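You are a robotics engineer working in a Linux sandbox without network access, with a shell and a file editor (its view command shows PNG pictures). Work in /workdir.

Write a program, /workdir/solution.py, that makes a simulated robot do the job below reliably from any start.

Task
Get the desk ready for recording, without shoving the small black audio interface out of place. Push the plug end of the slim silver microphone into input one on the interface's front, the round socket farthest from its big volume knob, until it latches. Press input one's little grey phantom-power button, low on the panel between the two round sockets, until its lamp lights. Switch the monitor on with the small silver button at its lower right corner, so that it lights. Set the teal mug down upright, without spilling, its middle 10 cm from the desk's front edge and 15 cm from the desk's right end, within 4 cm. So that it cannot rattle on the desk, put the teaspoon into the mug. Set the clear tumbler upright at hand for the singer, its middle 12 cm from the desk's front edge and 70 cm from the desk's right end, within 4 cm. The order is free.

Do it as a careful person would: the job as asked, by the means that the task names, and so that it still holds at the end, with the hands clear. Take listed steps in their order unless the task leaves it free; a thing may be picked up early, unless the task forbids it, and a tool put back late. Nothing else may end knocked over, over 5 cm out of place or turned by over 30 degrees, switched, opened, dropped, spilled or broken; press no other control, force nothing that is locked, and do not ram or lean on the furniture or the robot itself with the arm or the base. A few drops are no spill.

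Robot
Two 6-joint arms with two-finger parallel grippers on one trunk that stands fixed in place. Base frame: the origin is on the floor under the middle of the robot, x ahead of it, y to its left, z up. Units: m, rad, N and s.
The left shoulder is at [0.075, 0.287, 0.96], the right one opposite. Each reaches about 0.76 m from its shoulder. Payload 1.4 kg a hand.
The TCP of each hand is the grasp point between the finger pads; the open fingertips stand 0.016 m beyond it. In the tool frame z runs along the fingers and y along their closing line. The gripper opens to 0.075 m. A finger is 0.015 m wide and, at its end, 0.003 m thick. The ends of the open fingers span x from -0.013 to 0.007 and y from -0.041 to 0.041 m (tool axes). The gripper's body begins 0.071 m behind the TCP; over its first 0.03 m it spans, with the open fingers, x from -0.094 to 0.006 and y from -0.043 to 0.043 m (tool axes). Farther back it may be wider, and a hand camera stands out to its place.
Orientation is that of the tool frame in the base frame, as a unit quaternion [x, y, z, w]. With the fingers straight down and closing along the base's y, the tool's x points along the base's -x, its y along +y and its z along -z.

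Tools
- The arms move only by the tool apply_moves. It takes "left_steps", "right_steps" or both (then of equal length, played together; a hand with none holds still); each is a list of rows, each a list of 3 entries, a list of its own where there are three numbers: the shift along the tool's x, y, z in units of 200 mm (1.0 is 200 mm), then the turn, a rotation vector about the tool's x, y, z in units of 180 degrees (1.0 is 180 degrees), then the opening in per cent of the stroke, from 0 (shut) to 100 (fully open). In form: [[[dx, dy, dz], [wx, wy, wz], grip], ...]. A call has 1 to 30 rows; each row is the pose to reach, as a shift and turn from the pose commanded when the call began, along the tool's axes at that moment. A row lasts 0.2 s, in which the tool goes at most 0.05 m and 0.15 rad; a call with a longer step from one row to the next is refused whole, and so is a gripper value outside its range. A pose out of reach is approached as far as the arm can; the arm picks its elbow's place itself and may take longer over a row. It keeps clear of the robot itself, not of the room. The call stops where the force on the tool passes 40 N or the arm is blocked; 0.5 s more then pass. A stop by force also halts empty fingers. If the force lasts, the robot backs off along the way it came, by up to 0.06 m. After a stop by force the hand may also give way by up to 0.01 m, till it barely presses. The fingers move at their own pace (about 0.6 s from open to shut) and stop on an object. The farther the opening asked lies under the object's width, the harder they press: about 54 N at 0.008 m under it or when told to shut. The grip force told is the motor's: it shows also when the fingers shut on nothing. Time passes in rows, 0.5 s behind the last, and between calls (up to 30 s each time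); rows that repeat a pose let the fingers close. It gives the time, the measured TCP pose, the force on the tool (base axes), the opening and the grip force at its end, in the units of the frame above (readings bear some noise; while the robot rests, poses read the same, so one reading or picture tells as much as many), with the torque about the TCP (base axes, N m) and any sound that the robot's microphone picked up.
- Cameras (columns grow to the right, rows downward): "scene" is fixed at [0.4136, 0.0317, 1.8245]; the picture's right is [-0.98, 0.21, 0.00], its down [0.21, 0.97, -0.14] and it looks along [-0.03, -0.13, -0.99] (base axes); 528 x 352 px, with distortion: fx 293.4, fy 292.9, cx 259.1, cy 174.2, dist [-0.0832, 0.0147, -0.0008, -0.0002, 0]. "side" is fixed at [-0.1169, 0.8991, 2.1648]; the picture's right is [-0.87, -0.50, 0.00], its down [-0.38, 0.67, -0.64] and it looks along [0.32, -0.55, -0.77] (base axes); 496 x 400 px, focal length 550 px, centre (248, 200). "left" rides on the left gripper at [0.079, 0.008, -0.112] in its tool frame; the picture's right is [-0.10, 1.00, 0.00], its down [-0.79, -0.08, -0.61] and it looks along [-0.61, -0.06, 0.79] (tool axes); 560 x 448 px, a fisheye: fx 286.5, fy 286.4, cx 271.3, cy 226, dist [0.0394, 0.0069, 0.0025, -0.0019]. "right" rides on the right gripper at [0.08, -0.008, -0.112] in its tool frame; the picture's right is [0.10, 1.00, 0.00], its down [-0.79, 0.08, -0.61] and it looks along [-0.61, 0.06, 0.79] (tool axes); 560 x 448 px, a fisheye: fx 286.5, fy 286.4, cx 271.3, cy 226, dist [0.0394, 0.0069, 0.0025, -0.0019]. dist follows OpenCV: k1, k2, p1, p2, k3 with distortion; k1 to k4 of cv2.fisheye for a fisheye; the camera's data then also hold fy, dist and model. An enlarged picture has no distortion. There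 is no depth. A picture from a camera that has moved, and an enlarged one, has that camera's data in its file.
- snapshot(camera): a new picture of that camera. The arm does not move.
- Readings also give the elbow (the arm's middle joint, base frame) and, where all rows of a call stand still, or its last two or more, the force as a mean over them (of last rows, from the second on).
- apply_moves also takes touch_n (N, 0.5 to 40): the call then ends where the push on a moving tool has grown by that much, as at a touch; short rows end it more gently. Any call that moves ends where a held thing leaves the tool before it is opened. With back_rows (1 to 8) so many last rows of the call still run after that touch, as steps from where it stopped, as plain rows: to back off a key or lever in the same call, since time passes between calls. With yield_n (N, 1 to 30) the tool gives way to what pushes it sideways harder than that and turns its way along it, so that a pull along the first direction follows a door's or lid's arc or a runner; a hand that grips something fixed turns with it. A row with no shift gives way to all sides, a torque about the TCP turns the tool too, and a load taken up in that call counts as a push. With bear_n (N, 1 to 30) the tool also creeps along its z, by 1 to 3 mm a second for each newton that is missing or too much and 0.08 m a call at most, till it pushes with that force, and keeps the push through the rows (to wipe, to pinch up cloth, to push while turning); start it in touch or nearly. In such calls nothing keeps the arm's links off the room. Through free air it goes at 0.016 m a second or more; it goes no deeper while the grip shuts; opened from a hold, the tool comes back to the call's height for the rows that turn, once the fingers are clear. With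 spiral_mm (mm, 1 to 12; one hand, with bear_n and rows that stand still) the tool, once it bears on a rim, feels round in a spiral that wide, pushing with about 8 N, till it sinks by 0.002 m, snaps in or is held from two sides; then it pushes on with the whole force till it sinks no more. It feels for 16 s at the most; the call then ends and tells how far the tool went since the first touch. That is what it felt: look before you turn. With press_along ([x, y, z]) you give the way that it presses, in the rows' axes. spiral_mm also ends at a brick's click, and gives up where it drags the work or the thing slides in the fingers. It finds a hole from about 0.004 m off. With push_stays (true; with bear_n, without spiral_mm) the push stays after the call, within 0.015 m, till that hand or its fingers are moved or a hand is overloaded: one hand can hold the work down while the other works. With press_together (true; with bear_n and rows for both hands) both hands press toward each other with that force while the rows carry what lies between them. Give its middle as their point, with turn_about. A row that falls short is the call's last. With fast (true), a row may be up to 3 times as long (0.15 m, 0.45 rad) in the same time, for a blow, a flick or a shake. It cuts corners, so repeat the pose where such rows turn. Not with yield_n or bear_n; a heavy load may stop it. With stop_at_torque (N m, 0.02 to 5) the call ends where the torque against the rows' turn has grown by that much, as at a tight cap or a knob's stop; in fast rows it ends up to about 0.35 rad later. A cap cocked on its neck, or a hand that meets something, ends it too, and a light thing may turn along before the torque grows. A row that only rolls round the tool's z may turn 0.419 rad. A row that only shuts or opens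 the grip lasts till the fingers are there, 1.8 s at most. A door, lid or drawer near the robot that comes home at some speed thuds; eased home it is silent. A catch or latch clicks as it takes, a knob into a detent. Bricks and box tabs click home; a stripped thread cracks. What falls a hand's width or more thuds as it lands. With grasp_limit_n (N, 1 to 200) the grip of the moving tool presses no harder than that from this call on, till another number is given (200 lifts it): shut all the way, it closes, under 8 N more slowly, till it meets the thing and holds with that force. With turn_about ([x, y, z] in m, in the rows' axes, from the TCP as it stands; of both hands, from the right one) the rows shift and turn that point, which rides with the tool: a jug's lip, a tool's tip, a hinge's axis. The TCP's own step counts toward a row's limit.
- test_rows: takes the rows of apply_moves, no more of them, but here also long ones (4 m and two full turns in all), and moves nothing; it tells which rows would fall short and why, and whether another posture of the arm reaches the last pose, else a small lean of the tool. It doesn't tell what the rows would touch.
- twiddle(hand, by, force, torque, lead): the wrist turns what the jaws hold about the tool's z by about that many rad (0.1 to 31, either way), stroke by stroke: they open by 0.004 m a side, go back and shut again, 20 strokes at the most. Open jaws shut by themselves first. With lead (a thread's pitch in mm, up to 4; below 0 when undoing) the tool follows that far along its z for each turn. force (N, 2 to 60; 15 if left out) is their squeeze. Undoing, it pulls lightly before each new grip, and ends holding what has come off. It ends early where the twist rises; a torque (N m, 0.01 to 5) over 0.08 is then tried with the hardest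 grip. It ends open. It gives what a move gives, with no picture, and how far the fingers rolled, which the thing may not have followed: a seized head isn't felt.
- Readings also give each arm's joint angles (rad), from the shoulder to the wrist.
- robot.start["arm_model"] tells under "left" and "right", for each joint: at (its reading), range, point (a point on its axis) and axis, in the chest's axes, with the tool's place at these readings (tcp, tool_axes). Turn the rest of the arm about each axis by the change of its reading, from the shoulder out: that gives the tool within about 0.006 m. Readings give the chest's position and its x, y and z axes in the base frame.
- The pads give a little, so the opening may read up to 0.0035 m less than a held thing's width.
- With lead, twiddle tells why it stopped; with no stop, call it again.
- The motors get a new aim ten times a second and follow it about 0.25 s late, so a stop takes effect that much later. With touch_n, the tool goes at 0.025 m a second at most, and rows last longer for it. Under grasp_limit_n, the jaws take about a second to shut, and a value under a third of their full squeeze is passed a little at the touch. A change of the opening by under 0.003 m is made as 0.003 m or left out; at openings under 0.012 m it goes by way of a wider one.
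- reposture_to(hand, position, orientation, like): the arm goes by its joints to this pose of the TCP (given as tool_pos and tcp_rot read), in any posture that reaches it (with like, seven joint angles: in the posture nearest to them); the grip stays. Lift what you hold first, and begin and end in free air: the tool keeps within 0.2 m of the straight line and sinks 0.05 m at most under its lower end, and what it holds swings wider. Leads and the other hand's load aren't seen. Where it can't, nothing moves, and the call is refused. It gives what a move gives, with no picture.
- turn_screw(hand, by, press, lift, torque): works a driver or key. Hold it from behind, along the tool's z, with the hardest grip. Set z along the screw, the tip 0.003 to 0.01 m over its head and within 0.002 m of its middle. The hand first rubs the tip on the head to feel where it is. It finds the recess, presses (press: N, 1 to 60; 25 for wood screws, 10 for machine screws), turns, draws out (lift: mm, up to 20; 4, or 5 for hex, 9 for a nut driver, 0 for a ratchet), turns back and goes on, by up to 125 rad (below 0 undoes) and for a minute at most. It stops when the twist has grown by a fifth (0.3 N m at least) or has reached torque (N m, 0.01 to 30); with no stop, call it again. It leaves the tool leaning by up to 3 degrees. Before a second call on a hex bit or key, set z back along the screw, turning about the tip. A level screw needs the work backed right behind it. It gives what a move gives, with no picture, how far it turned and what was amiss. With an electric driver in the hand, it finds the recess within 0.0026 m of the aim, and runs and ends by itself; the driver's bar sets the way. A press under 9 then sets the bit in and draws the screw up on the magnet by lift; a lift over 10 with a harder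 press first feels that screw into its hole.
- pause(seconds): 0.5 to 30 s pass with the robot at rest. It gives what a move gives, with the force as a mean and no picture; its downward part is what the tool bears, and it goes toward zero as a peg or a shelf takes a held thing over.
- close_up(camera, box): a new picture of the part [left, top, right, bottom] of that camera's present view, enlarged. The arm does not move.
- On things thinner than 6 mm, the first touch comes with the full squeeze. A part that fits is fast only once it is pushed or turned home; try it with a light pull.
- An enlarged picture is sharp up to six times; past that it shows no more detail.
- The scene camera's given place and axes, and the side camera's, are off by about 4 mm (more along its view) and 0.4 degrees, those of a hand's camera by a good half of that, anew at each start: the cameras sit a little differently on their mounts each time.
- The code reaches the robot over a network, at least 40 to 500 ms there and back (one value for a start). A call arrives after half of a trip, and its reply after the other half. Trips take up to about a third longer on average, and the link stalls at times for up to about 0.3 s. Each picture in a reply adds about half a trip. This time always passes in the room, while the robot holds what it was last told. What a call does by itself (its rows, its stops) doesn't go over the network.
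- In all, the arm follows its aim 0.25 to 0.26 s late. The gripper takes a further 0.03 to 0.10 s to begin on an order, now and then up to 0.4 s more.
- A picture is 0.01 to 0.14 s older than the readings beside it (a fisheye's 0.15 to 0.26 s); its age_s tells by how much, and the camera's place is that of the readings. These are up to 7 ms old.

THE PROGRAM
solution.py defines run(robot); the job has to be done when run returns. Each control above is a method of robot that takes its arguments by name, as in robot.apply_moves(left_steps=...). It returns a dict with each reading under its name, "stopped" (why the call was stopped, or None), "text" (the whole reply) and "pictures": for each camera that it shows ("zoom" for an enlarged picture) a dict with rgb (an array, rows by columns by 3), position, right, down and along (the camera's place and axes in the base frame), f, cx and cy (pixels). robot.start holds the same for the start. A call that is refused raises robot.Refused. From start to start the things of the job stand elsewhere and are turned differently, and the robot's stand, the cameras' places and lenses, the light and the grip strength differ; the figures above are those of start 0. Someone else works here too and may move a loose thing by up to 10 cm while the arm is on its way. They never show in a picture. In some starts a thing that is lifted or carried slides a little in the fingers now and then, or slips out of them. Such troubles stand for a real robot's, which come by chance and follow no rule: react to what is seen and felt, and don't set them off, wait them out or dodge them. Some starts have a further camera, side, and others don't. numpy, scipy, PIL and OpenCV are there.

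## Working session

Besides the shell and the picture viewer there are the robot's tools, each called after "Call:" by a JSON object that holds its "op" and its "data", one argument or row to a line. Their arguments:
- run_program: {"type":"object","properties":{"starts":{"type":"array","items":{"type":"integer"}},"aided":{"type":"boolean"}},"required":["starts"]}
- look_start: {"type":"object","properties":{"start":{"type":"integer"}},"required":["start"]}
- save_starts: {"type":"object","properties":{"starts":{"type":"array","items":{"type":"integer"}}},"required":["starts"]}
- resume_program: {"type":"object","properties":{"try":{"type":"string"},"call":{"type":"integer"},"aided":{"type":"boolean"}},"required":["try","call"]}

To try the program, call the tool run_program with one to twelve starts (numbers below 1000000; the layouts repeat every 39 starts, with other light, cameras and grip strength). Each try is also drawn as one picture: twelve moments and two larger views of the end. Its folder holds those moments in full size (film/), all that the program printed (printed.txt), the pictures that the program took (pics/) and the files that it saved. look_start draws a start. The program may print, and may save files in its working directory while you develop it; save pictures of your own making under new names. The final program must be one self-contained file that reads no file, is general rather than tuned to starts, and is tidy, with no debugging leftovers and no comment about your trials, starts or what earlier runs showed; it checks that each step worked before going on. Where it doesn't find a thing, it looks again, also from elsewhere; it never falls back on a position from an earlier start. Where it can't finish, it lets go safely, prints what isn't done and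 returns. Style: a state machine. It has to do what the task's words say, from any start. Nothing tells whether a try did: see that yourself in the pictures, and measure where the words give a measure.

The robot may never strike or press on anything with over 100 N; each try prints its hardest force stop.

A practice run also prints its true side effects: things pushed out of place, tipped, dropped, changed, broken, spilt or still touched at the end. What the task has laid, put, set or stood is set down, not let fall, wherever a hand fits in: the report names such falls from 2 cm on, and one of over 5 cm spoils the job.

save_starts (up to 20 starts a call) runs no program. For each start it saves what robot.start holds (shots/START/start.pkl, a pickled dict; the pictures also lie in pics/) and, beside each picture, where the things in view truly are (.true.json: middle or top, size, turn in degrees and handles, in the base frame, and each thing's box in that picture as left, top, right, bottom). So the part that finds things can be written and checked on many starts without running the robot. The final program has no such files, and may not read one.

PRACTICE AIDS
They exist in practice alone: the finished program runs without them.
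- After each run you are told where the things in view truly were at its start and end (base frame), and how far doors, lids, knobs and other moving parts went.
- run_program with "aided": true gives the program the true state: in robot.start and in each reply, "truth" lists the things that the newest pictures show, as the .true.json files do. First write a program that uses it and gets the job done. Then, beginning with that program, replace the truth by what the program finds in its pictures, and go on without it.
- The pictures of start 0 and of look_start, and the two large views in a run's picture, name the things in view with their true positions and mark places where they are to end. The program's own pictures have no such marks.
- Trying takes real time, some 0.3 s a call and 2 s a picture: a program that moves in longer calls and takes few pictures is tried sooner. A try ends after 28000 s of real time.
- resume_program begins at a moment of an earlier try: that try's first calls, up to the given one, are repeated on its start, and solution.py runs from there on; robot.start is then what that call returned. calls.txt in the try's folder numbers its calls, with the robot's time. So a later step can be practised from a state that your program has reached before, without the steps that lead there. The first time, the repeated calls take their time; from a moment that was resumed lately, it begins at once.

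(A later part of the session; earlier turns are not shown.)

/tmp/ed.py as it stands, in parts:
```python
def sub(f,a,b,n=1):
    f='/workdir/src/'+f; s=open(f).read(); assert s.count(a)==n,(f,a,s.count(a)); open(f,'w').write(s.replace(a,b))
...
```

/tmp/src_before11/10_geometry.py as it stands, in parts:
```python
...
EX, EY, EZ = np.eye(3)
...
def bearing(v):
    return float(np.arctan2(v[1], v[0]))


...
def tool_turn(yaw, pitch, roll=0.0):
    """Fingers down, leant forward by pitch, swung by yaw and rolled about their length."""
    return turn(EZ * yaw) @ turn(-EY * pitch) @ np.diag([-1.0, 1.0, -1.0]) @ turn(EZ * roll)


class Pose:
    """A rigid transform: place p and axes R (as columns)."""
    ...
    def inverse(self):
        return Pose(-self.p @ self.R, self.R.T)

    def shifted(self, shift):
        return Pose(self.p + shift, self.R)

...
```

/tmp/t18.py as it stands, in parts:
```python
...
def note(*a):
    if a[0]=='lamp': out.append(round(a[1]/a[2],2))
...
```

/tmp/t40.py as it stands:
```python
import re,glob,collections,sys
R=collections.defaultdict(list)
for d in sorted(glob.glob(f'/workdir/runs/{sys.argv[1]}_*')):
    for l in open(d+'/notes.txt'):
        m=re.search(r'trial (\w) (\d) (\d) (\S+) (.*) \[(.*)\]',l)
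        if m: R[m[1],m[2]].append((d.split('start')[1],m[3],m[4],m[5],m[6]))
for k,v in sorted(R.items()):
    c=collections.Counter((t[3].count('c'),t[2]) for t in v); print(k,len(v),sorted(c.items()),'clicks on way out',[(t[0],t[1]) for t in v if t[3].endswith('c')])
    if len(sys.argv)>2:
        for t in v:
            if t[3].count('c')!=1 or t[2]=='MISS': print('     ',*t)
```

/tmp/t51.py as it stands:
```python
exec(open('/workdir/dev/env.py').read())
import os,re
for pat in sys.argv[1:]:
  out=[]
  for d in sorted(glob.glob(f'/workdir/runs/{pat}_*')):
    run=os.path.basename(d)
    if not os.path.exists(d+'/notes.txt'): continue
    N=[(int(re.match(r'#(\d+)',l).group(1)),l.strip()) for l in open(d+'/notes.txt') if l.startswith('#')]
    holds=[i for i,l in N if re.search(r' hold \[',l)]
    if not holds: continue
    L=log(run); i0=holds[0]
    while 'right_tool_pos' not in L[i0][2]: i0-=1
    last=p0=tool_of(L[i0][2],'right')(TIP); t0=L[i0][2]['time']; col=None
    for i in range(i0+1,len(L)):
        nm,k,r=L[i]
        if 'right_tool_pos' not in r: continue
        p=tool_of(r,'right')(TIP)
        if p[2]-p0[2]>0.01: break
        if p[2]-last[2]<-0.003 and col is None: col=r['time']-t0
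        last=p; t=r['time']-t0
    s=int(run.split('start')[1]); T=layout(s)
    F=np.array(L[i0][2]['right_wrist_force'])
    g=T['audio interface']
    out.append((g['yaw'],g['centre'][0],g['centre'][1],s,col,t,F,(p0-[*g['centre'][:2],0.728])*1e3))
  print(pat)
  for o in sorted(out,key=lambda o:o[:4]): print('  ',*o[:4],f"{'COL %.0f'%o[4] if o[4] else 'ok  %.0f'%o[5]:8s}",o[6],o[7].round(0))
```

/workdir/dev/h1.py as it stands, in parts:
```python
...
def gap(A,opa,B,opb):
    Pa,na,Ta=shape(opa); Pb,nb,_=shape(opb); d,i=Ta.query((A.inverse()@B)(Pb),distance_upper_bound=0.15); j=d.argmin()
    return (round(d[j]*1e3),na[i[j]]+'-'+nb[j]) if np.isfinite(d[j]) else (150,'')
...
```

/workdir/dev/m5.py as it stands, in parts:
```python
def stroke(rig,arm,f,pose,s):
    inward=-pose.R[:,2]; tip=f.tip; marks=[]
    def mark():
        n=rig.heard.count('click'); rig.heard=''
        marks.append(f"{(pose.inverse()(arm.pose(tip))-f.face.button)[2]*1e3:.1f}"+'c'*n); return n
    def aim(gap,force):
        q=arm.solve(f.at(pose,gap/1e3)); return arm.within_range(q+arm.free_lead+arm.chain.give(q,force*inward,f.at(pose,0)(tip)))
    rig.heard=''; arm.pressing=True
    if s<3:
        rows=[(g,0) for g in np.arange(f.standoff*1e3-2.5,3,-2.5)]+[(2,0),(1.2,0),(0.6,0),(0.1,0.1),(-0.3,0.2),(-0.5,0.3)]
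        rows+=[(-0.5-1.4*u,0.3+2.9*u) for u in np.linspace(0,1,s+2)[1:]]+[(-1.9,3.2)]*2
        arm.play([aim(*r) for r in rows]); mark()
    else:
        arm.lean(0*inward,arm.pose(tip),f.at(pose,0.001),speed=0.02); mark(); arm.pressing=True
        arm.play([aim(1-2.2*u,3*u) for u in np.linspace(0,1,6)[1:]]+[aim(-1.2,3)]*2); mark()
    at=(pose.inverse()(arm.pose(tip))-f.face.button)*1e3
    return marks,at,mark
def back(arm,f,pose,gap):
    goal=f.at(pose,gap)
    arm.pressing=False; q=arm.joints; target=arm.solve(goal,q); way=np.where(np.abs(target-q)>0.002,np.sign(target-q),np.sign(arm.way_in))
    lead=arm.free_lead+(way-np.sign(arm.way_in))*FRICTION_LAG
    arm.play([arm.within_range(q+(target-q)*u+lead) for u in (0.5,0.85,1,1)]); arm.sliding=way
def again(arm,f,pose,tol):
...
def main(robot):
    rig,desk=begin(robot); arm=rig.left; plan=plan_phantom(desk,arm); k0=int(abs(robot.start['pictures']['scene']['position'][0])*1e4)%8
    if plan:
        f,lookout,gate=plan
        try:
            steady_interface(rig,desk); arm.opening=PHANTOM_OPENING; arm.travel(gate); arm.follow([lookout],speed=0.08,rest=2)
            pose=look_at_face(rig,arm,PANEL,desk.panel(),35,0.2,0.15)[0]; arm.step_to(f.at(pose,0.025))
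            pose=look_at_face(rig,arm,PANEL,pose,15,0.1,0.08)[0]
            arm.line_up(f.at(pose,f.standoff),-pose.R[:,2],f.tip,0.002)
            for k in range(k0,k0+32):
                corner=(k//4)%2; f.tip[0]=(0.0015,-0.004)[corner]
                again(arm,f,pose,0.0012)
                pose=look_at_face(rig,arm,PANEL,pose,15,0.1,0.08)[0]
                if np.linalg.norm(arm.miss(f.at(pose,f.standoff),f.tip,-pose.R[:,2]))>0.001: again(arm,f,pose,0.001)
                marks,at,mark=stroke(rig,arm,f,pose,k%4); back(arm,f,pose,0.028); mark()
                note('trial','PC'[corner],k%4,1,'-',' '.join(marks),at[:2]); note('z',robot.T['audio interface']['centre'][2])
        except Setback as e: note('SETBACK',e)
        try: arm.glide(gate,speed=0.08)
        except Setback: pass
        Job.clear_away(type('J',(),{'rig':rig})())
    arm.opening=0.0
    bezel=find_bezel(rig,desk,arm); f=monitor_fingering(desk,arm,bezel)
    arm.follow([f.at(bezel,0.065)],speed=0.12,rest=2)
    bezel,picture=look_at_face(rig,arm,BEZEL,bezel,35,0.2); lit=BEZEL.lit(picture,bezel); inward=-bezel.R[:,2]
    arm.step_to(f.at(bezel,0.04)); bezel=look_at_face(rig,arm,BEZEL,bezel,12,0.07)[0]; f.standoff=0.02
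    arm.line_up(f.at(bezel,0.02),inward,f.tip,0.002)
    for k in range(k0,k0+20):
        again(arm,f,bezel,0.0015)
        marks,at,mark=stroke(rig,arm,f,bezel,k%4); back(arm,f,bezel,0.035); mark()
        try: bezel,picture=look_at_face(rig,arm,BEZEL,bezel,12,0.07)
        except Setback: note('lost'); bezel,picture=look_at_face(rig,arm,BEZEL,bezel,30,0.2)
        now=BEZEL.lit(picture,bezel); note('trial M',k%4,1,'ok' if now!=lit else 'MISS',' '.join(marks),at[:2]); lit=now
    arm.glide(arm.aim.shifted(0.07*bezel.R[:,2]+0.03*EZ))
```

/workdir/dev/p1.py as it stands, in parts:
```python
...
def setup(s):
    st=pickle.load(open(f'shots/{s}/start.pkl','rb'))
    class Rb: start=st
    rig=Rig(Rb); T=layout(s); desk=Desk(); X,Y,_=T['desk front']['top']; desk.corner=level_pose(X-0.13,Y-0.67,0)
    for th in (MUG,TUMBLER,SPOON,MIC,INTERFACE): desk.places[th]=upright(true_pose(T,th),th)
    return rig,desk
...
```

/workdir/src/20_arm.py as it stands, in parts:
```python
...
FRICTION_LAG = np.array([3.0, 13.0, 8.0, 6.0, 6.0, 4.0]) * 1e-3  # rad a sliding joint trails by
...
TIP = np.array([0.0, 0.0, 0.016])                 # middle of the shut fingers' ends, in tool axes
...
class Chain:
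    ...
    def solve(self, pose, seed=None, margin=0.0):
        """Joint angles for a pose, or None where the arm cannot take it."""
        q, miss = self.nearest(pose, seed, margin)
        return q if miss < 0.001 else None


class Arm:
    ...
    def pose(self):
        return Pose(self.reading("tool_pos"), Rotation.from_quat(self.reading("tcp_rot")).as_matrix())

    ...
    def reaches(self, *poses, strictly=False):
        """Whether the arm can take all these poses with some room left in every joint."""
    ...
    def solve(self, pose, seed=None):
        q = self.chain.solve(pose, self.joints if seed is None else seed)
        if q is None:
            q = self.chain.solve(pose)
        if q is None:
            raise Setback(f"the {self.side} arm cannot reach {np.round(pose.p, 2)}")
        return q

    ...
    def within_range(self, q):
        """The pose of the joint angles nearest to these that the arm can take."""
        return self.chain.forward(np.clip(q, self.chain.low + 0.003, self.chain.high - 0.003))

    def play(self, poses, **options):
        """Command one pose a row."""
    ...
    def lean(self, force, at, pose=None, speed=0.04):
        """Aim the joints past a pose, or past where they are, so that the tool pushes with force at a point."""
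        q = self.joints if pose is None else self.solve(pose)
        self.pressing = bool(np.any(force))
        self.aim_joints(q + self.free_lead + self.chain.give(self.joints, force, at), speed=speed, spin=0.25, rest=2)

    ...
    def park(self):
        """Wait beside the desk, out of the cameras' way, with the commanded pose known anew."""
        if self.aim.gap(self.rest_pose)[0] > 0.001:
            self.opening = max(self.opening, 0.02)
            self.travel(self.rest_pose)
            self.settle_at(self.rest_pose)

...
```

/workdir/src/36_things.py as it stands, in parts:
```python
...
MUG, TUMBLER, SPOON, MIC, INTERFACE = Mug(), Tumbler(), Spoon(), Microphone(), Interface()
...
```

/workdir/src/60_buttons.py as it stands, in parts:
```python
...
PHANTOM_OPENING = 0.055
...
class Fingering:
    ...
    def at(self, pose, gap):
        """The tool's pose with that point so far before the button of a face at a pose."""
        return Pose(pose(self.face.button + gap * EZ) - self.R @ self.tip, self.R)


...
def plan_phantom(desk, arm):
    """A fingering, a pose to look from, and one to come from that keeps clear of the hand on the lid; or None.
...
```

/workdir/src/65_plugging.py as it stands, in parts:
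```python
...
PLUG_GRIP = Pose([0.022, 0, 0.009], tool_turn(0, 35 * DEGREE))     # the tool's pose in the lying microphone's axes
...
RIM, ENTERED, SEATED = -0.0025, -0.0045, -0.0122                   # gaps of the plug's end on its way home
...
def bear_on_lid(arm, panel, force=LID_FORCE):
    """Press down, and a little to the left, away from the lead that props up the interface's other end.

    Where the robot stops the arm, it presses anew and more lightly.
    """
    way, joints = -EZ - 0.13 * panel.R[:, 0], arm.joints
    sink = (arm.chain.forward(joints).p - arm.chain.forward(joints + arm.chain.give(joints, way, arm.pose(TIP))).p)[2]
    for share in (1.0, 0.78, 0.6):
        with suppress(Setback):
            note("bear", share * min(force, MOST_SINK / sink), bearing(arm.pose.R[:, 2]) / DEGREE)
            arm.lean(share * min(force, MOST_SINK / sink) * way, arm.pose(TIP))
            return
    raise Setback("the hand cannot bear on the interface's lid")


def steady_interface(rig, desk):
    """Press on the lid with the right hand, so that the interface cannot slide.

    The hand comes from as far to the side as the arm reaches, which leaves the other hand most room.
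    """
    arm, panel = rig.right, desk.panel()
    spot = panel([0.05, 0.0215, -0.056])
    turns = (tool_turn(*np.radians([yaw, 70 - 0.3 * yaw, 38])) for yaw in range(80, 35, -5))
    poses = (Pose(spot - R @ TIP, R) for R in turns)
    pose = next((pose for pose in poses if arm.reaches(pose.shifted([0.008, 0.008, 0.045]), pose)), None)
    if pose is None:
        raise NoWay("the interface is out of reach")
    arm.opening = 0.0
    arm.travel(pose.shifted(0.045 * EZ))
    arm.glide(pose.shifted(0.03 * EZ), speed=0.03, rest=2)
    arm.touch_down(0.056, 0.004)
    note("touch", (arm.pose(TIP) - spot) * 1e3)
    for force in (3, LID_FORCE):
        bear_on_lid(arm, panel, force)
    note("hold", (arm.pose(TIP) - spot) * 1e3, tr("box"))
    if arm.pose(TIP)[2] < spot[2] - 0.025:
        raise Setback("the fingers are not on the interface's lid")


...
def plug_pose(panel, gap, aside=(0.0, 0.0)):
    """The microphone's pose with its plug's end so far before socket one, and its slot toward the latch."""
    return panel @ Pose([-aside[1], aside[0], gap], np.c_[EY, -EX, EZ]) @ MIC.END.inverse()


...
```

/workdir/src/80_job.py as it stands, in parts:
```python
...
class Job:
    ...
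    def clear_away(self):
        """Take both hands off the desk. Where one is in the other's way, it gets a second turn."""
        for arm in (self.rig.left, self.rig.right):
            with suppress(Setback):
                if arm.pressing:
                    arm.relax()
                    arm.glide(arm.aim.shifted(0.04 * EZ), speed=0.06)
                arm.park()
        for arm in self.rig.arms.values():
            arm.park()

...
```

```bash
cd /workdir; cat dev/h1.py; echo ------; cat dev/p1.py; echo ------; cat dev/env.py; echo -----; cat dev/p3.py
```

```text
exec(open('dev/p1.py').read().split("if __name__")[0])
from scipy.spatial import cKDTree, ConvexHull
def hull_pts(P,step=0.006):
    H=ConvexHull(P); out=[]
    for s in H.simplices:
        a,b,c=P[s]; n=int(max(np.linalg.norm(b-a),np.linalg.norm(c-a),np.linalg.norm(c-b))/step)+1
        out+=[a+(b-a)*i/n+(c-a)*j/n for i in range(n+1) for j in range(n+1-i)]
    out=np.array(out); _,i=np.unique(np.round(out/0.004),axis=0,return_index=True); return out[i]
def boxp(x,y,z): return np.array(list(product(x,y,z)))/1000
def cyl(x,r,z): return np.array([[x+r*np.cos(a),r*np.sin(a),h] for a in np.linspace(0,6.28,13) for h in z])/1000
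PIECES={'rail':hull_pts(boxp((-94,6),(-43,43),(-101,-71))),'motor':hull_pts(cyl(-44,31,(-101,-160))),'wrist':hull_pts(cyl(-48,52,(-175,-230))),
 'cam':hull_pts(np.vstack([boxp((78,104),(-20,20),(-133,-115)),boxp((0,10),(-8,8),(-135,-125))]))}
_F={}
def shape(op):
    op=round(op,3)
    if op not in _F:
        f=hull_pts(np.vstack([BLADE,BLADE*[1,0,1]])+[0,op/2,0]); _F[op]={**PIECES,'fing':np.vstack([f,f*[1,-1,1]])}
        d=_F[op]; names=np.concatenate([[k]*len(v) for k,v in d.items()]); P=np.vstack(list(d.values())); _F[op]=(P,names,cKDTree(P))
    return _F[op]
def gap(A,opa,B,opb):
    Pa,na,Ta=shape(opa); Pb,nb,_=shape(opb); d,i=Ta.query((A.inverse()@B)(Pb),distance_upper_bound=0.15); j=d.argmin()
    return (round(d[j]*1e3),na[i[j]]+'-'+nb[j]) if np.isfinite(d[j]) else (150,'')
def replay(run):
    L=log(run); aim={s:tool_of(L[0][2],s) for s in('left','right')}
    for i,(n,k,r) in enumerate(L):
        if n=='reposture_to' and 'refused' not in r: aim[k['hand']]=Pose(k['position'],Rotation.from_quat(k['orientation']).as_matrix())
        if n=='apply_moves' and 'refused' not in r:
            s='left' if 'left_steps' in k else 'right'; rows=k[s+'_steps']; m=re.search(r"out of reach.*?row (\d+)", r["text"]); row=rows[int(m[1])-1 if m else -1]
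            aim[s]=aim[s]@Pose(np.array(row[0])*0.2,turn(np.array(row[1])*np.pi))
            yield i,s,dict(aim),r,bool(m)
            if r['stopped']: aim={s:tool_of(r,s) for s in aim}
if __name__=='__main__':
  for run,rg in (('035_start1',(150,156)),('035_start1',(208,222)),('035_start9',(254,268))):
    for i,s,aim,r,m in replay(run):
        if rg[0]<=i<=rg[1]:
            l,rr=tool_of(r,'left'),tool_of(r,'right'); o=r['left_gripper_width']
            print(i,s[0],'X' if m else ' ','rr',gap(l,o,rr,0),'Lc-Rr',gap(aim['left'],o,rr,0),'Lr-Rc',gap(l,o,aim['right'],0),'cc',gap(aim['left'],o,aim['right'],0),np.round(aim['right'].gap(rr),2))
------
exec(open('dev/env.py').read())
def setup(s):
    st=pickle.load(open(f'shots/{s}/start.pkl','rb'))
    class Rb: start=st
    rig=Rig(Rb); T=layout(s); desk=Desk(); X,Y,_=T['desk front']['top']; desk.corner=level_pose(X-0.13,Y-0.67,0)
    for th in (MUG,TUMBLER,SPOON,MIC,INTERFACE): desk.places[th]=upright(true_pose(T,th),th)
    return rig,desk
def tilt(tool): return (round(np.degrees(np.arcsin(-tool.R[2,0]))),round(np.degrees(np.arcsin(tool.R[2,1]))))
if __name__=='__main__':
  for s in range(39):
    rig,desk=setup(s); t=time.time(); g=dipping_grip(desk,rig.right,desk.places[SPOON])
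    if g: o=f"dip {tilt(g)}"
    else:
        p=plan_turning(rig,desk); o="NONE" if p is None else f"turn {p[0].side[0]} {tilt(p[1])} d{flat_distance(p[2].p,desk.places[SPOON].p):.2f} a{np.degrees(p[2].gap(desk.places[SPOON])[1]):.0f} low{low_way(desk,p[0],SPOON,p[1].inverse(),desk.places[SPOON],p[2]) is not None:d}"
    G=handle_grip(-0.038,np.pi,-15,0).inverse(); sw=lambda r: r and round(np.degrees(r[0]-rig.right.outward(desk.places[MUG].p)))
    m=desk.places[MUG]; d0=sw(plan_dipping(desk,rig.right,G)); sp=desk.places.pop(SPOON)
    pm=plan_vessel(desk,rig.right,MUG,desk.goal(MUG)); desk.places[MUG]=Pose(desk.goal(MUG),m.R); d1=sw(plan_dipping(desk,rig.right,G)); fr=desk.room(SPOON,sp); del desk.places[MIC]
    pt=plan_vessel(desk,rig.left,TUMBLER,desk.goal(TUMBLER))
    print(s,o,'| mug',pm and (tilt(pm[0]),pm[1]),d0,d1,round(fr*1e3),'| tum',pt and (tilt(pt[0]),pt[1]),round(time.time()-t,1))
------
import pickle,glob,json,sys,time
def note(*a): pass
for _f in sorted(glob.glob("/workdir/src/[1-8]*.py")): exec(compile(open(_f).read(),_f,"exec"))
np.set_printoptions(precision=4, suppress=True, linewidth=200); D=np.radians
def log(run): return pickle.load(open(f'/workdir/runs/{run}/log.pkl','rb'))
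def pic(r): return Picture(list(r['pictures'].values())[0])
def tagged(run,tag): return [pic(r) for n,k,r in log(run) if r.get('tag')==tag]
def truth(r): return {t['name']:t for t in r.get('truth',[])}
def flat(p,pose,a0,a1,b0,b1,s):
    A,B=np.meshgrid(np.arange(a0,a1,1/s),np.arange(b1,b0,-1/s))
    im=p.sample(p.pixel(pose(np.stack([A,B,0*A],-1)/1e3))).copy()
    return im
def ticks(im,a0,a1,b0,b1,s,step=10):
    im=im.copy()
    for A in range(int(np.ceil(a0/step)*step),int(a1),step): x=int((A-a0)*s); cv2.putText(im,str(A),(x+1,10),0,0.35,(255,255,0)); cv2.line(im,(x,0),(x,14),(255,255,0))
    for B in range(int(np.ceil(b0/step)*step),int(b1),step): y=int((b1-B)*s); cv2.putText(im,str(B),(0,y),0,0.35,(255,255,0)); cv2.line(im,(0,y),(14,y),(255,255,0))
    return im
def show(rows,name='a'):
    rows=[np.hstack([cv2.copyMakeBorder(i,0,max(j.shape[0] for j in r)-i.shape[0],0,0,0) for i in r]) if isinstance(r,list) else r for r in rows]
    W=max(r.shape[1] for r in rows); cv2.imwrite(f'/workdir/view/{name}.png',np.vstack([cv2.copyMakeBorder(r,0,0,0,W-r.shape[1],0) for r in rows])[:,:,::-1])
def grid(ims,cols,name='a'): show([ims[i:i+cols] for i in range(0,len(ims),cols)],name)
def true_panel(T):
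    g=T['audio interface']; a=heading(np.radians(g['yaw'])); R=turn(a*np.radians(g['tilt']-90))@np.c_[a,EZ,np.cross(a,EZ)]
    return Pose(np.array(g['centre'])-R@[0.0895,0.0005,-0.0645],R)
def true_bezel(T):
    o=np.array(T['desk front']['top'])-[0.385,0.25,0.728]
    return Pose(o+[0.722,0.135,0.868],turn(-EZ*0.195)@np.c_[-EY,EZ,-EX])
def overlay(p,pose,edges_of,im=None,k=1):
    im=(p.rgb.copy() if k==1 else cv2.resize(p.rgb,None,fx=k,fy=k,interpolation=cv2.INTER_CUBIC)) if im is None else im
    for line,_,_ in edges_of(pose.inverse()(p.pose.p)):
        for q in p.pixel(pose(line)):
            if np.all(np.abs(q)<5000): cv2.circle(im,tuple(np.round(((q+0.5)*k-0.5)).astype(int)),1,(0,255,0),-1)
    return im
def tool_of(r,side): return Pose(r[side+'_tool_pos'],Rotation.from_quat(r[side+'_tcp_rot']).as_matrix())
def withtool(run,side):
    last=None
    for i,(n,k,r) in enumerate(log(run)):
        if 'left_tool_pos' in r: last=r
        if n in('snapshot','close_up') and k['camera']==side: yield i,r.get('tag'),pic(r),tool_of(last,side),last[side+'_gripper_width']
def true_mic(T):
    return Pose(np.array(T['condenser microphone']['centre'])+[0.08,0,0],np.c_[EZ,EY,-EX])
def layout(s):
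    T={}
    for f in sorted(glob.glob(f'/workdir/shots/{s%39}/pics/*.true.json')):
        for t in json.load(open(f))['things']: T.setdefault(t['name'],t)
    return T
S=[3,5,6,10,14,17,24,26,27,30,33,36]
def ortho(ps,z,g):
    P=Pose([0.42,0,z],np.c_[-EY,EX,EZ]); out=None
    for p in ps:
        f,seen=flattened(p,P,560,290,g)
        out=f*seen[...,None] if out is None else np.where(seen[...,None],f,out)
    return out
def true_pose(T,th):
    if th is MUG:
        t=T['mug']; h=heading(D(t['yaw'])); return Pose(np.r_[(np.array(t['centre'])-0.019*h)[:2],0.823],turn(EZ*D(t['yaw'])))
    if th is TUMBLER: return Pose(np.r_[T['tumbler']['centre'][:2],0.82],np.eye(3))
    if th is SPOON: return Pose(T['teaspoon']['centre'],turn(EZ*D(T['teaspoon']['yaw'])))
    if th is MIC: return Pose(T['condenser microphone']['centre'],np.eye(3))
    t=T['audio interface']; return Pose(t['centre'],turn(EZ*D(t['yaw']+90)))
def P_(run,i):
    n,k,r=log(run)[i]; return Picture(list(r['pictures'].values())[0])
-----
exec(open('dev/p1.py').read().split("if __name__")[0])
import types
# dry run of the job's planners with a map error
def dry(s,err):
    rig,desk=setup(s); sh=np.r_[err,0]; desk.corner=desk.corner.shifted(sh); desk.places={k:v.shifted(sh) for k,v in desk.places.items()}
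    J=Job.__new__(Job); J.rig,J.desk,J.tries,J.missing,J.phantom_on,J.monitor_on=rig,desk,Counter(),[],False,False
    o=[]; G=globals()
    J.look=J.look_past_hand=J.check_spoon=lambda: J.choose; J.clear_away=lambda:None
    def dip(rig,desk,p): desk.places[SPOON]=dipped(desk.places[MUG],p[2])
    def tn(rig,desk,p): desk.places[SPOON]=p[2]; o.append('turn')
    def mv(rig,desk,v,p):
        if v is MUG and desk.spoon_in_mug(): desk.places[SPOON]=p[2]@desk.places[MUG].inverse()@desk.places[SPOON]
        desk.places[v]=p[2]
        if not desk.at_goal(v) or not J.phantom_on and v is TUMBLER: o.append('room'+v.name[4:7])
    def shf(rig,desk,p): desk.places[MIC]=p[2]; o.append('shift')
    def ph(rig,desk,p): rig.heard='click'; o.append('ph%d/%d/%d'%tuple(round(np.degrees(v)) for v in (np.arccos(-p[0].R[2,2]),p[1].gap(Pose(p[1].p,p[0].R))[1],bearing(p[0].R[:,2]))))
    def pl(*a): desk.places[MIC]=plug_pose(desk.panel(),SEATED)
    def mon(rig,desk):
        f=monitor_fingering(desk,rig.left,true_bezel(layout(s))); q,m=rig.left.chain.nearest(f.at(true_bezel(layout(s)),-0.002))
        if q[2]<0.9: o.append(f'mon{q[2]:.2f}')
        return True
    class Stop(Exception): pass
    def trav(goal,*a,**k): 
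        o.append(f'y{np.degrees(bearing(goal.R[:,2])):.0f}'); raise Stop
    def steady(rig,desk):
        rig.right.travel=trav
        with suppress(Stop): real_steady(rig,desk)
        rig.right.pressing=True
    G.update(dip_spoon=dip,turn_spoon=tn,move_vessel=mv,shift_microphone=shf,press_phantom=ph,plug_microphone=pl,switch_monitor_on=mon,steady_interface=steady)
    state=J.choose
    for _ in range(60):
        try:
            if desk.plugged(): rig.right.pressing=False
            state=state()
            if state==J.finish: break
        except NoWay as e:
            if rig.leeway<MOST_LEEWAY: rig.leeway+=LEEWAY_STEP; o.append('+'+state.__name__[:9])
            else: o.append('FAIL '+str(e)); break
    return ' '.join(o)
real_steady=steady_interface
if __name__=='__main__':
  for s in map(int,sys.argv[2:]) if sys.argv[2:] else range(39):
    t=time.time(); print(s,dry(s,eval(sys.argv[1])),f'{time.time()-t:.0f}s',end=' | ',flush=True)
```

```bash
cd /workdir; cat > /tmp/g1.py <<'E'
exec(open('dev/h1.py').read().split("if __name__=='__main__':\n  for run")[0])
def holdpose(rig,desk,a,n):
    arm,panel=rig.right,desk.panel(); spot=panel([a,0.0215,n])
    for yaw in range(80,35,-5):
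        R=tool_turn(*np.radians([yaw,70-0.3*yaw,38])); pose=Pose(spot-R@TIP,R)
        if arm.reaches(pose.shifted([0.008,0.008,0.045]),pose): return pose,yaw
    return None,None
seen=set()
for s in range(39):
    rig,desk=setup(s); key=tuple(np.round(desk.places[INTERFACE].p[:2],2))+(round(bearing(desk.places[INTERFACE].R[:,0]),1),)
    if key in seen: continue
    seen.add(key)
    for t in (MUG,TUMBLER,SPOON,MIC): desk.places.pop(t)
    plan=plan_phantom(desk,rig.left)
    if plan is None:
        rig.leeway=0.016; plan=plan_phantom(desk,rig.left); rig.leeway=0
    f,look,gate=plan; panel=desk.panel(); o=[]
    for a,n in ((0.05,-0.056),(0.062,-0.04),(0.072,-0.035),(0.08,-0.035)):
        H,yaw=holdpose(rig,desk,a,n)
        g=[gap(p,PHANTOM_OPENING,H,0) for p in (f.at(panel,-0.004),f.at(panel,0.02),look,gate)]
        g2=[gap(plug_pose(panel,d)@PLUG_GRIP,0.02,H,0) for d in (SEATED-0.01,0.02)]
        o.append(f"y{yaw} {min(g)} {min(g2)[0]}")
    print(s,key,' | '.join(o))
E
python3 /tmp/g1.py
```

```text
0 (np.float64(0.56), np.float64(-0.06), 0.1) y80 (38, 'fing-fing') 44 | y80 (40, 'fing-fing') 45 | y80 (46, 'fing-fing') 52 | y80 (53, 'fing-fing') 59
1 (np.float64(0.56), np.float64(-0.11), 0.2) y80 (37, 'fing-fing') 40 | y80 (40, 'fing-fing') 43 | y80 (46, 'fing-fing') 50 | y80 (54, 'fing-fing') 58
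2 (np.float64(0.6), np.float64(-0.11), 0.1) y75 (37, 'fing-fing') 42 | y80 (40, 'fing-fing') 45 | y80 (46, 'fing-fing') 52 | y80 (53, 'fing-fing') 59
5 (np.float64(0.56), np.float64(-0.06), 0.2) y80 (37, 'fing-fing') 40 | y80 (40, 'fing-fing') 43 | y80 (46, 'fing-fing') 50 | y80 (54, 'fing-fing') 58
6 (np.float64(0.6), np.float64(-0.06), 0.1) y70 (36, 'fing-fing') 39 | y75 (40, 'fing-fing') 45 | y75 (47, 'fing-fing') 52 | y75 (54, 'fing-fing') 60
8 (np.float64(0.56), np.float64(-0.11), 0.1) y80 (38, 'fing-fing') 44 | y80 (40, 'fing-fing') 45 | y80 (46, 'fing-fing') 52 | y80 (53, 'fing-fing') 59
9 (np.float64(0.5), np.float64(-0.06), 0.1) y80 (35, 'fing-fing') 44 | y80 (36, 'fing-fing') 45 | y80 (43, 'fing-fing') 52 | y80 (51, 'fing-fing') 59
10 (np.float64(0.5), np.float64(-0.01), 0.1) y80 (35, 'fing-fing') 44 | y80 (36, 'fing-fing') 45 | y80 (43, 'fing-fing') 52 | y80 (51, 'fing-fing') 59
11 (np.float64(0.66), np.float64(-0.06), 0.1) y55 (31, 'fing-fing') 32 | y60 (39, 'fing-fing') 42 | y65 (47, 'fing-fing') 51 | y65 (54, 'fing-fing') 59
18 (np.float64(0.6), np.float64(-0.01), 0.1) y65 (34, 'fing-fing') 37 | y70 (40, 'fing-fing') 44 | y75 (47, 'fing-fing') 52 | y75 (54, 'fing-fing') 60
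20 (np.float64(0.51), np.float64(-0.06), 0.2) y80 (31, 'fing-fing') 40 | y80 (33, 'fing-fing') 43 | y80 (40, 'fing-fing') 50 | y80 (47, 'fing-fing') 58
28 (np.float64(0.61), np.float64(-0.06), 0.2) y70 (34, 'fing-fing') 36 | y75 (40, 'fing-fing') 42 | y75 (47, 'fing-fing') 50 | y75 (54, 'fing-fing') 58
30 (np.float64(0.56), np.float64(-0.01), 0.1) y80 (35, 'fing-fing') 44 | y80 (36, 'fing-fing') 45 | y80 (43, 'fing-fing') 52 | y80 (51, 'fing-fing') 59
34 (np.float64(0.61), np.float64(-0.11), 0.2) y75 (36, 'fing-fing') 38 | y75 (40, 'fing-fing') 42 | y80 (46, 'fing-fing') 50 | y80 (54, 'fing-fing') 58
```

```bash
cd /workdir; for d in runs/062_* runs/050_*; do echo -n "$(basename $d): "; grep -E " (push|slid|bear) " $d/notes.txt | sed -E 's/#[0-9]+ t[0-9]+ //' | tr '\n' ';' | cut -c1-220; echo; done; python3 /tmp/t51.py 062 050 | cut -c1-150
```

```text
062_start235: bear 3 78.4;bear 13 77.9;push 4;

062_start236: bear 3 73.5;bear 11.1 73.5;push 4;

062_start237: bear 3 78.5;bear 12.1 78.2;push 4;slid 1.18;push 5;slid 1.88;push 6;slid 8.11;push 7;slid 17.1;push 4;slid 0.924;push 5;slid 1.93;push 6;slid 2.33;push 7;slid 3.03;push 8;slid 13.4;push 9;slid 23.3;push 4;

062_start238: bear 3 78.4;bear 12.4 78.8;push 4;

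062_start239: bear 3 78.6;bear 12.3 78.5;push 4;slid 0.0131;push 5;

062_start245: bear 3 54.3;bear 7.9 54.5;push 4;slid 0.437;push 5;

062_start252: bear 3 63.6;bear 8.8 64.1;push 4;

062_start253: bear 3 58.7;bear 8.35 58.8;push 4;

062_start256: bear 3 68.4;bear 9.27 68.3;push 4;slid 0.397;push 5;

062_start267: bear 3 78.2;bear 10.6 78.2;push 4;

062_start268: bear 3 73.7;bear 11.2 73.7;push 4;slid 0.639;push 5;

062_start271: bear 3 78.4;bear 10.7 77.9;push 4;slid 0.523;push 5;

050_start128: bear 3 58.7;bear 8.36 59.3;push 4;slid 0.0171;push 5;

050_start135: bear 3 68.6;bear 9.4 68.8;push 4;slid 0.259;push 5;

050_start139: bear 3 68.6;bear 9.44 68.9;push 4;slid 0.34;push 5;

050_start175: bear 3 59;bear 8.7 59.4;push 4;slid 0.258;push 5;

050_start72: bear 3 78.4;bear 10.5 78.3;push 4;

050_start73: bear 3 73.5;bear 11.3 73.6;bear 3 73.4;bear 11.3 74;bear 3 73.5;bear 11.3 73.7;push 4;slid 0.739;push 5;

050_start74: bear 3 78.4;bear 13 78.2;push 4;slid 0.412;push 5;

050_start75: bear 3 78.2;bear 12.1 78.3;push 4;

050_start76: bear 3 78.4;bear 11 78.1;push 4;slid 2.09;push 5;

050_start77: bear 3 73.1;bear 11.6 73.9;push 4;

050_start78: bear 3 78;bear 12.3 78.3;push 4;

050_start87: bear 3 78.3;bear 13 77.9;push 4;

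062
   -84.0 0.555 -0.057 237 COL 67   [-3.5 -0.7 10.9] [-18.  52.  51.]
   -84.0 0.555 -0.057 238 ok  100  [-2.2  0.  10.5] [-26.  49.  48.]
   -84.0 0.555 -0.007 267 ok  83   [-8.5 -3.2 10.7] [-15.  57.  54.]
   -84.0 0.555 -0.007 271 COL 36   [-2.1 -0.7 11.1] [-17.  55.  55.]
   -84.0 0.605 -0.107 236 ok  88   [-0.9  0.  10.5] [-16.  53.  53.]
   -84.0 0.605 -0.007 252 COL 89   [0.1 0.  9.8] [-15.  51.  49.]
   -84.0 0.605 -0.007 256 COL 54   [-4.4 -0.8  9.8] [-18.  43.  53.]
   -84.0 0.655 -0.057 245 ok  125  [-5.3 -1.9  8.6] [-15.  48.  67.]
   -84.0 0.655 -0.057 253 ok  92   [0.5 0.9 8.8] [-22.  48.  51.]
   -79.0 0.559 -0.111 235 ok  100  [-3.2 -0.4 13.2] [-20.  50.  52.]
   -79.0 0.559 -0.061 239 COL 43   [-1.3  0.4 12.2] [-24.  44.  52.]
   -79.0 0.609 -0.111 268 ok  103  [-1.5  1.5 11.2] [-21.  49.  53.]
050
   -84.0 0.505 -0.057 74 ok  98   [-1.5  0.  11.5] [-29.  43.  44.]
   -84.0 0.505 -0.057 87 ok  123  [-1.9  0.9 10.9] [-21.  39.  47.]
   -84.0 0.555 -0.057 78 ok  99   [-0.2  0.6 12.9] [-21.  49.  49.]
   -84.0 0.555 -0.007 72 ok  144  [-1.3  0.4 11.4] [-17.  59.  54.]
   -84.0 0.555 -0.007 76 COL 79   [-1.  -0.2 10.8] [-25.  51.  56.]
   -84.0 0.605 -0.107 77 COL 138  [-1.5  0.7 11.7] [-26.  52.  47.]
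   -84.0 0.605 -0.007 135 ok  103  [-3.6 -1.1  9.7] [-27.  50.  49.]
   -84.0 0.605 -0.007 139 COL 78   [-8.4 -3.2 10.7] [-29.  47.  52.]
   -84.0 0.655 -0.057 128 COL 44   [-5.7 -1.5  9.2] [-29.  54.  64.]
   -84.0 0.655 -0.057 175 COL 134  [-3.3 -0.7  8.7] [-32.  47.  50.]
   -79.0 0.559 -0.061 75 ok  137  [ 1.3  0.3 12.5] [-25.  48.  54.]
   -79.0 0.609 -0.111 73 ok  107  [ 1.4  0.9 10.5] [-28.  52.  52.]
```

```bash
cd /workdir; ls runs | sed 's/_.*//' | uniq -c | tail -14 | tr '\n' ' '; for r in 057 058 059 060 061; do echo "== $r"; python3 /tmp/t40.py $r | cut -c1-230; done
```

```text
     12 050      12 051       4 052       6 053       6 054       1 055       1 056       1 057       1 058       1 059       1 060      10 061      12 062      12 063 == 057
== 058
== 059
== 060
== 061
('C', '0') 40 [((1, '-'), 21), ((2, '-'), 18), ((3, '-'), 1)] clicks on way out []
('C', '1') 40 [((1, '-'), 31), ((2, '-'), 7), ((3, '-'), 2)] clicks on way out []
('C', '2') 40 [((1, '-'), 30), ((2, '-'), 10)] clicks on way out []
('C', '3') 40 [((0, '-'), 1), ((1, '-'), 36), ((2, '-'), 3)] clicks on way out []
('M', '0') 45 [((0, 'ok'), 1), ((1, 'MISS'), 6), ((1, 'ok'), 17), ((2, 'MISS'), 10), ((2, 'ok'), 6), ((3, 'MISS'), 1), ((3, 'ok'), 3), ((4, 'MISS'), 1)] clicks on way out []
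('M', '1') 45 [((0, 'MISS'), 1), ((1, 'MISS'), 4), ((1, 'ok'), 25), ((2, 'MISS'), 6), ((2, 'ok'), 7), ((3, 'MISS'), 2)] clicks on way out []
('M', '2') 45 [((0, 'MISS'), 1), ((1, 'MISS'), 1), ((1, 'ok'), 37), ((2, 'MISS'), 5), ((2, 'ok'), 1)] clicks on way out []
('M', '3') 45 [((0, 'MISS'), 2), ((1, 'MISS'), 2), ((1, 'ok'), 36), ((2, 'MISS'), 3), ((2, 'ok'), 1), ((3, 'ok'), 1)] clicks on way out []
('P', '0') 40 [((1, '-'), 27), ((2, '-'), 13)] clicks on way out []
('P', '1') 40 [((1, '-'), 29), ((2, '-'), 9), ((3, '-'), 1), ((6, '-'), 1)] clicks on way out [('26', '1')]
('P', '2') 40 [((1, '-'), 35), ((2, '-'), 2), ((3, '-'), 1), ((4, '-'), 2)] clicks on way out []
('P', '3') 40 [((0, '-'), 1), ((1, '-'), 33), ((2, '-'), 5), ((4, '-'), 1)] clicks on way out []Traceback (most recent call last):
  File "/tmp/t40.py", line 4, in <module>
    for l in open(d+'/notes.txt'):
             ~~~~^^^^^^^^^^^^^^^^
FileNotFoundError: [Errno 2] No such file or directory: '/workdir/runs/057_start26/notes.txt'
Traceback (most recent call last):
  File "/tmp/t40.py", line 4, in <module>
    for l in open(d+'/notes.txt'):
             ~~~~^^^^^^^^^^^^^^^^
FileNotFoundError: [Errno 2] No such file or directory: '/workdir/runs/058_start6/notes.txt'
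Traceback (most recent call last):
  File "/tmp/t40.py", line 4, in <module>
    for l in open(d+'/notes.txt'):
             ~~~~^^^^^^^^^^^^^^^^
FileNotFoundError: [Errno 2] No such file or directory: '/workdir/runs/059_start0/notes.txt'
Traceback (most recent call last):
  File "/tmp/t40.py", line 4, in <module>
    for l in open(d+'/notes.txt'):
             ~~~~^^^^^^^^^^^^^^^^
FileNotFoundError: [Errno 2] No such file or directory: '/workdir/runs/060_start26/notes.txt'
```

```bash
cd /workdir; cat > /tmp/e1.py <<'E'
exec(open('/tmp/ed.py').read())
sub('65_plugging.py','''    """Press down, and a little to the left, away from the lead that props up the interface's other end.

    Where the robot stops the arm, it presses anew and more lightly.
    """
    way, joints = -EZ - 0.13 * panel.R[:, 0], arm.joints''','''    """Press down, and a little to the left. Where the robot stops the arm, it presses anew and more lightly."""
    way, joints = -EZ - 0.05 * panel.R[:, 0], arm.joints''')
sub('65_plugging.py','spot = panel([0.05, 0.0215, -0.056])','spot = panel([0.072, 0.0215, -0.035])')
E
python3 /tmp/e1.py
python3 - <<'E'
s=open('/workdir/dev/m5.py').read()
a=s.index("    if s<3:"); b=s.index("    at=(pose.inverse()")
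s=s[:a]+'''    arm.lean(0*inward,arm.pose(tip),f.at(pose,0.001),speed=0.02); mark(); arm.pressing=True
    n,top,tap=((5,3,0),(10,3,0),(9,4.5,0),(5,3.6,1),(20,3,0))[s]
    rows=[aim(1-2.2*u*top/3,top*u) if top<4 else aim(1-2.6*u,top*u) for u in np.linspace(0,1,n+1)[1:]]
    if tap:
        q=arm.solve(f.at(pose,-0.001)); target=arm.solve(f.at(pose,0.028),q); way=np.where(np.abs(target-q)>0.002,np.sign(target-q),np.sign(arm.way_in))
        lead=arm.free_lead+(way-np.sign(arm.way_in))*FRICTION_LAG
        arm.play(rows+rows[-1:]+[arm.within_range(q+(target-q)*u+lead) for u in (0.5,0.85,1,1)]); mark(); arm.sliding=way; arm.pressing=False
    else: arm.play(rows+rows[-1:]*2); mark()
'''+s[b:]
s=s.replace("def back(arm,f,pose,gap):\n","def back(arm,f,pose,gap):\n    if not arm.pressing: return\n")
s=s.replace("for k in range(k0,k0+32):\n                corner=(k//4)%2; f.tip[0]=(0.0015,-0.004)[corner]","for k in range(k0,k0+35):\n                corner=0")
s=s.replace("k%4","k%5").replace("k0,k0+20","k0,k0+15")
s=s.replace("steady_interface(rig,desk);","steady_interface(rig,desk); note('HOLD');")
s+="    arm.park()\n"
open('/workdir/dev/m7.py','w').write(s)
E
tools/mk.sh dev/m7.py; cat /tmp/ed.py
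```

```text
def sub(f,a,b,n=1):
    f='/workdir/src/'+f; s=open(f).read(); assert s.count(a)==n,(f,a,s.count(a)); open(f,'w').write(s.replace(a,b))
def between(f,a,b,new):
    f='/workdir/src/'+f; s=open(f).read(); i=s.index(a); j=s.index(b,i) if b else len(s); open(f,'w').write(s[:i]+new+s[j:])
```

```bash
cd /workdir; ls runs | grep ^061 | tr '\n' ' '; cat > /tmp/g2.py <<'E'
exec(open('dev/p1.py').read().split("if __name__")[0])
for s in range(39):
    rig,desk=setup(s); p=plan_phantom(desk,rig.left); B=desk.places[INTERFACE]
    if p: print(s,B.p[:2].round(2),round(bearing(B.R[:,0]),1),end=' | ')
E
python3 /tmp/g2.py
```

```text
061_start0 061_start1 061_start17 061_start24 061_start26 061_start27 061_start3 061_start4 061_start5 061_start6 0 [ 0.56 -0.06] 0.1 | 1 [ 0.56 -0.11] 0.2 | 2 [ 0.6  -0.11] 0.1 | 3 [ 0.56 -0.06] 0.1 | 4 [ 0.56 -0.06] 0.1 | 5 [ 0.56 -0.06] 0.2 | 6 [ 0.6  -0.06] 0.1 | 7 [ 0.56 -0.06] 0.2 | 8 [ 0.56 -0.11] 0.1 | 9 [ 0.5  -0.06] 0.1 | 10 [ 0.5  -0.01] 0.1 | 11 [ 0.66 -0.06] 0.1 | 12 [ 0.6  -0.11] 0.1 | 13 [ 0.56 -0.06] 0.1 | 14 [ 0.5  -0.01] 0.1 | 15 [ 0.6  -0.06] 0.1 | 16 [ 0.56 -0.11] 0.1 | 17 [ 0.6  -0.11] 0.1 | 18 [ 0.6  -0.01] 0.1 | 19 [ 0.66 -0.06] 0.1 | 20 [ 0.51 -0.06] 0.2 | 21 [ 0.5  -0.06] 0.1 | 22 [ 0.6  -0.01] 0.1 | 23 [ 0.6  -0.06] 0.1 | 24 [ 0.6  -0.06] 0.1 | 25 [ 0.6  -0.11] 0.1 | 26 [ 0.6  -0.11] 0.1 | 27 [ 0.56 -0.06] 0.1 | 28 [ 0.61 -0.06] 0.2 | 29 [ 0.56 -0.11] 0.2 | 30 [ 0.56 -0.01] 0.1 | 31 [ 0.56 -0.11] 0.2 | 32 [ 0.5  -0.06] 0.1 | 34 [ 0.61 -0.11] 0.2 | 35 [ 0.5  -0.06] 0.1 | 36 [ 0.56 -0.06] 0.2 | 37 [ 0.56 -0.01] 0.1 | 38 [ 0.6  -0.11] 0.1 | 
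```

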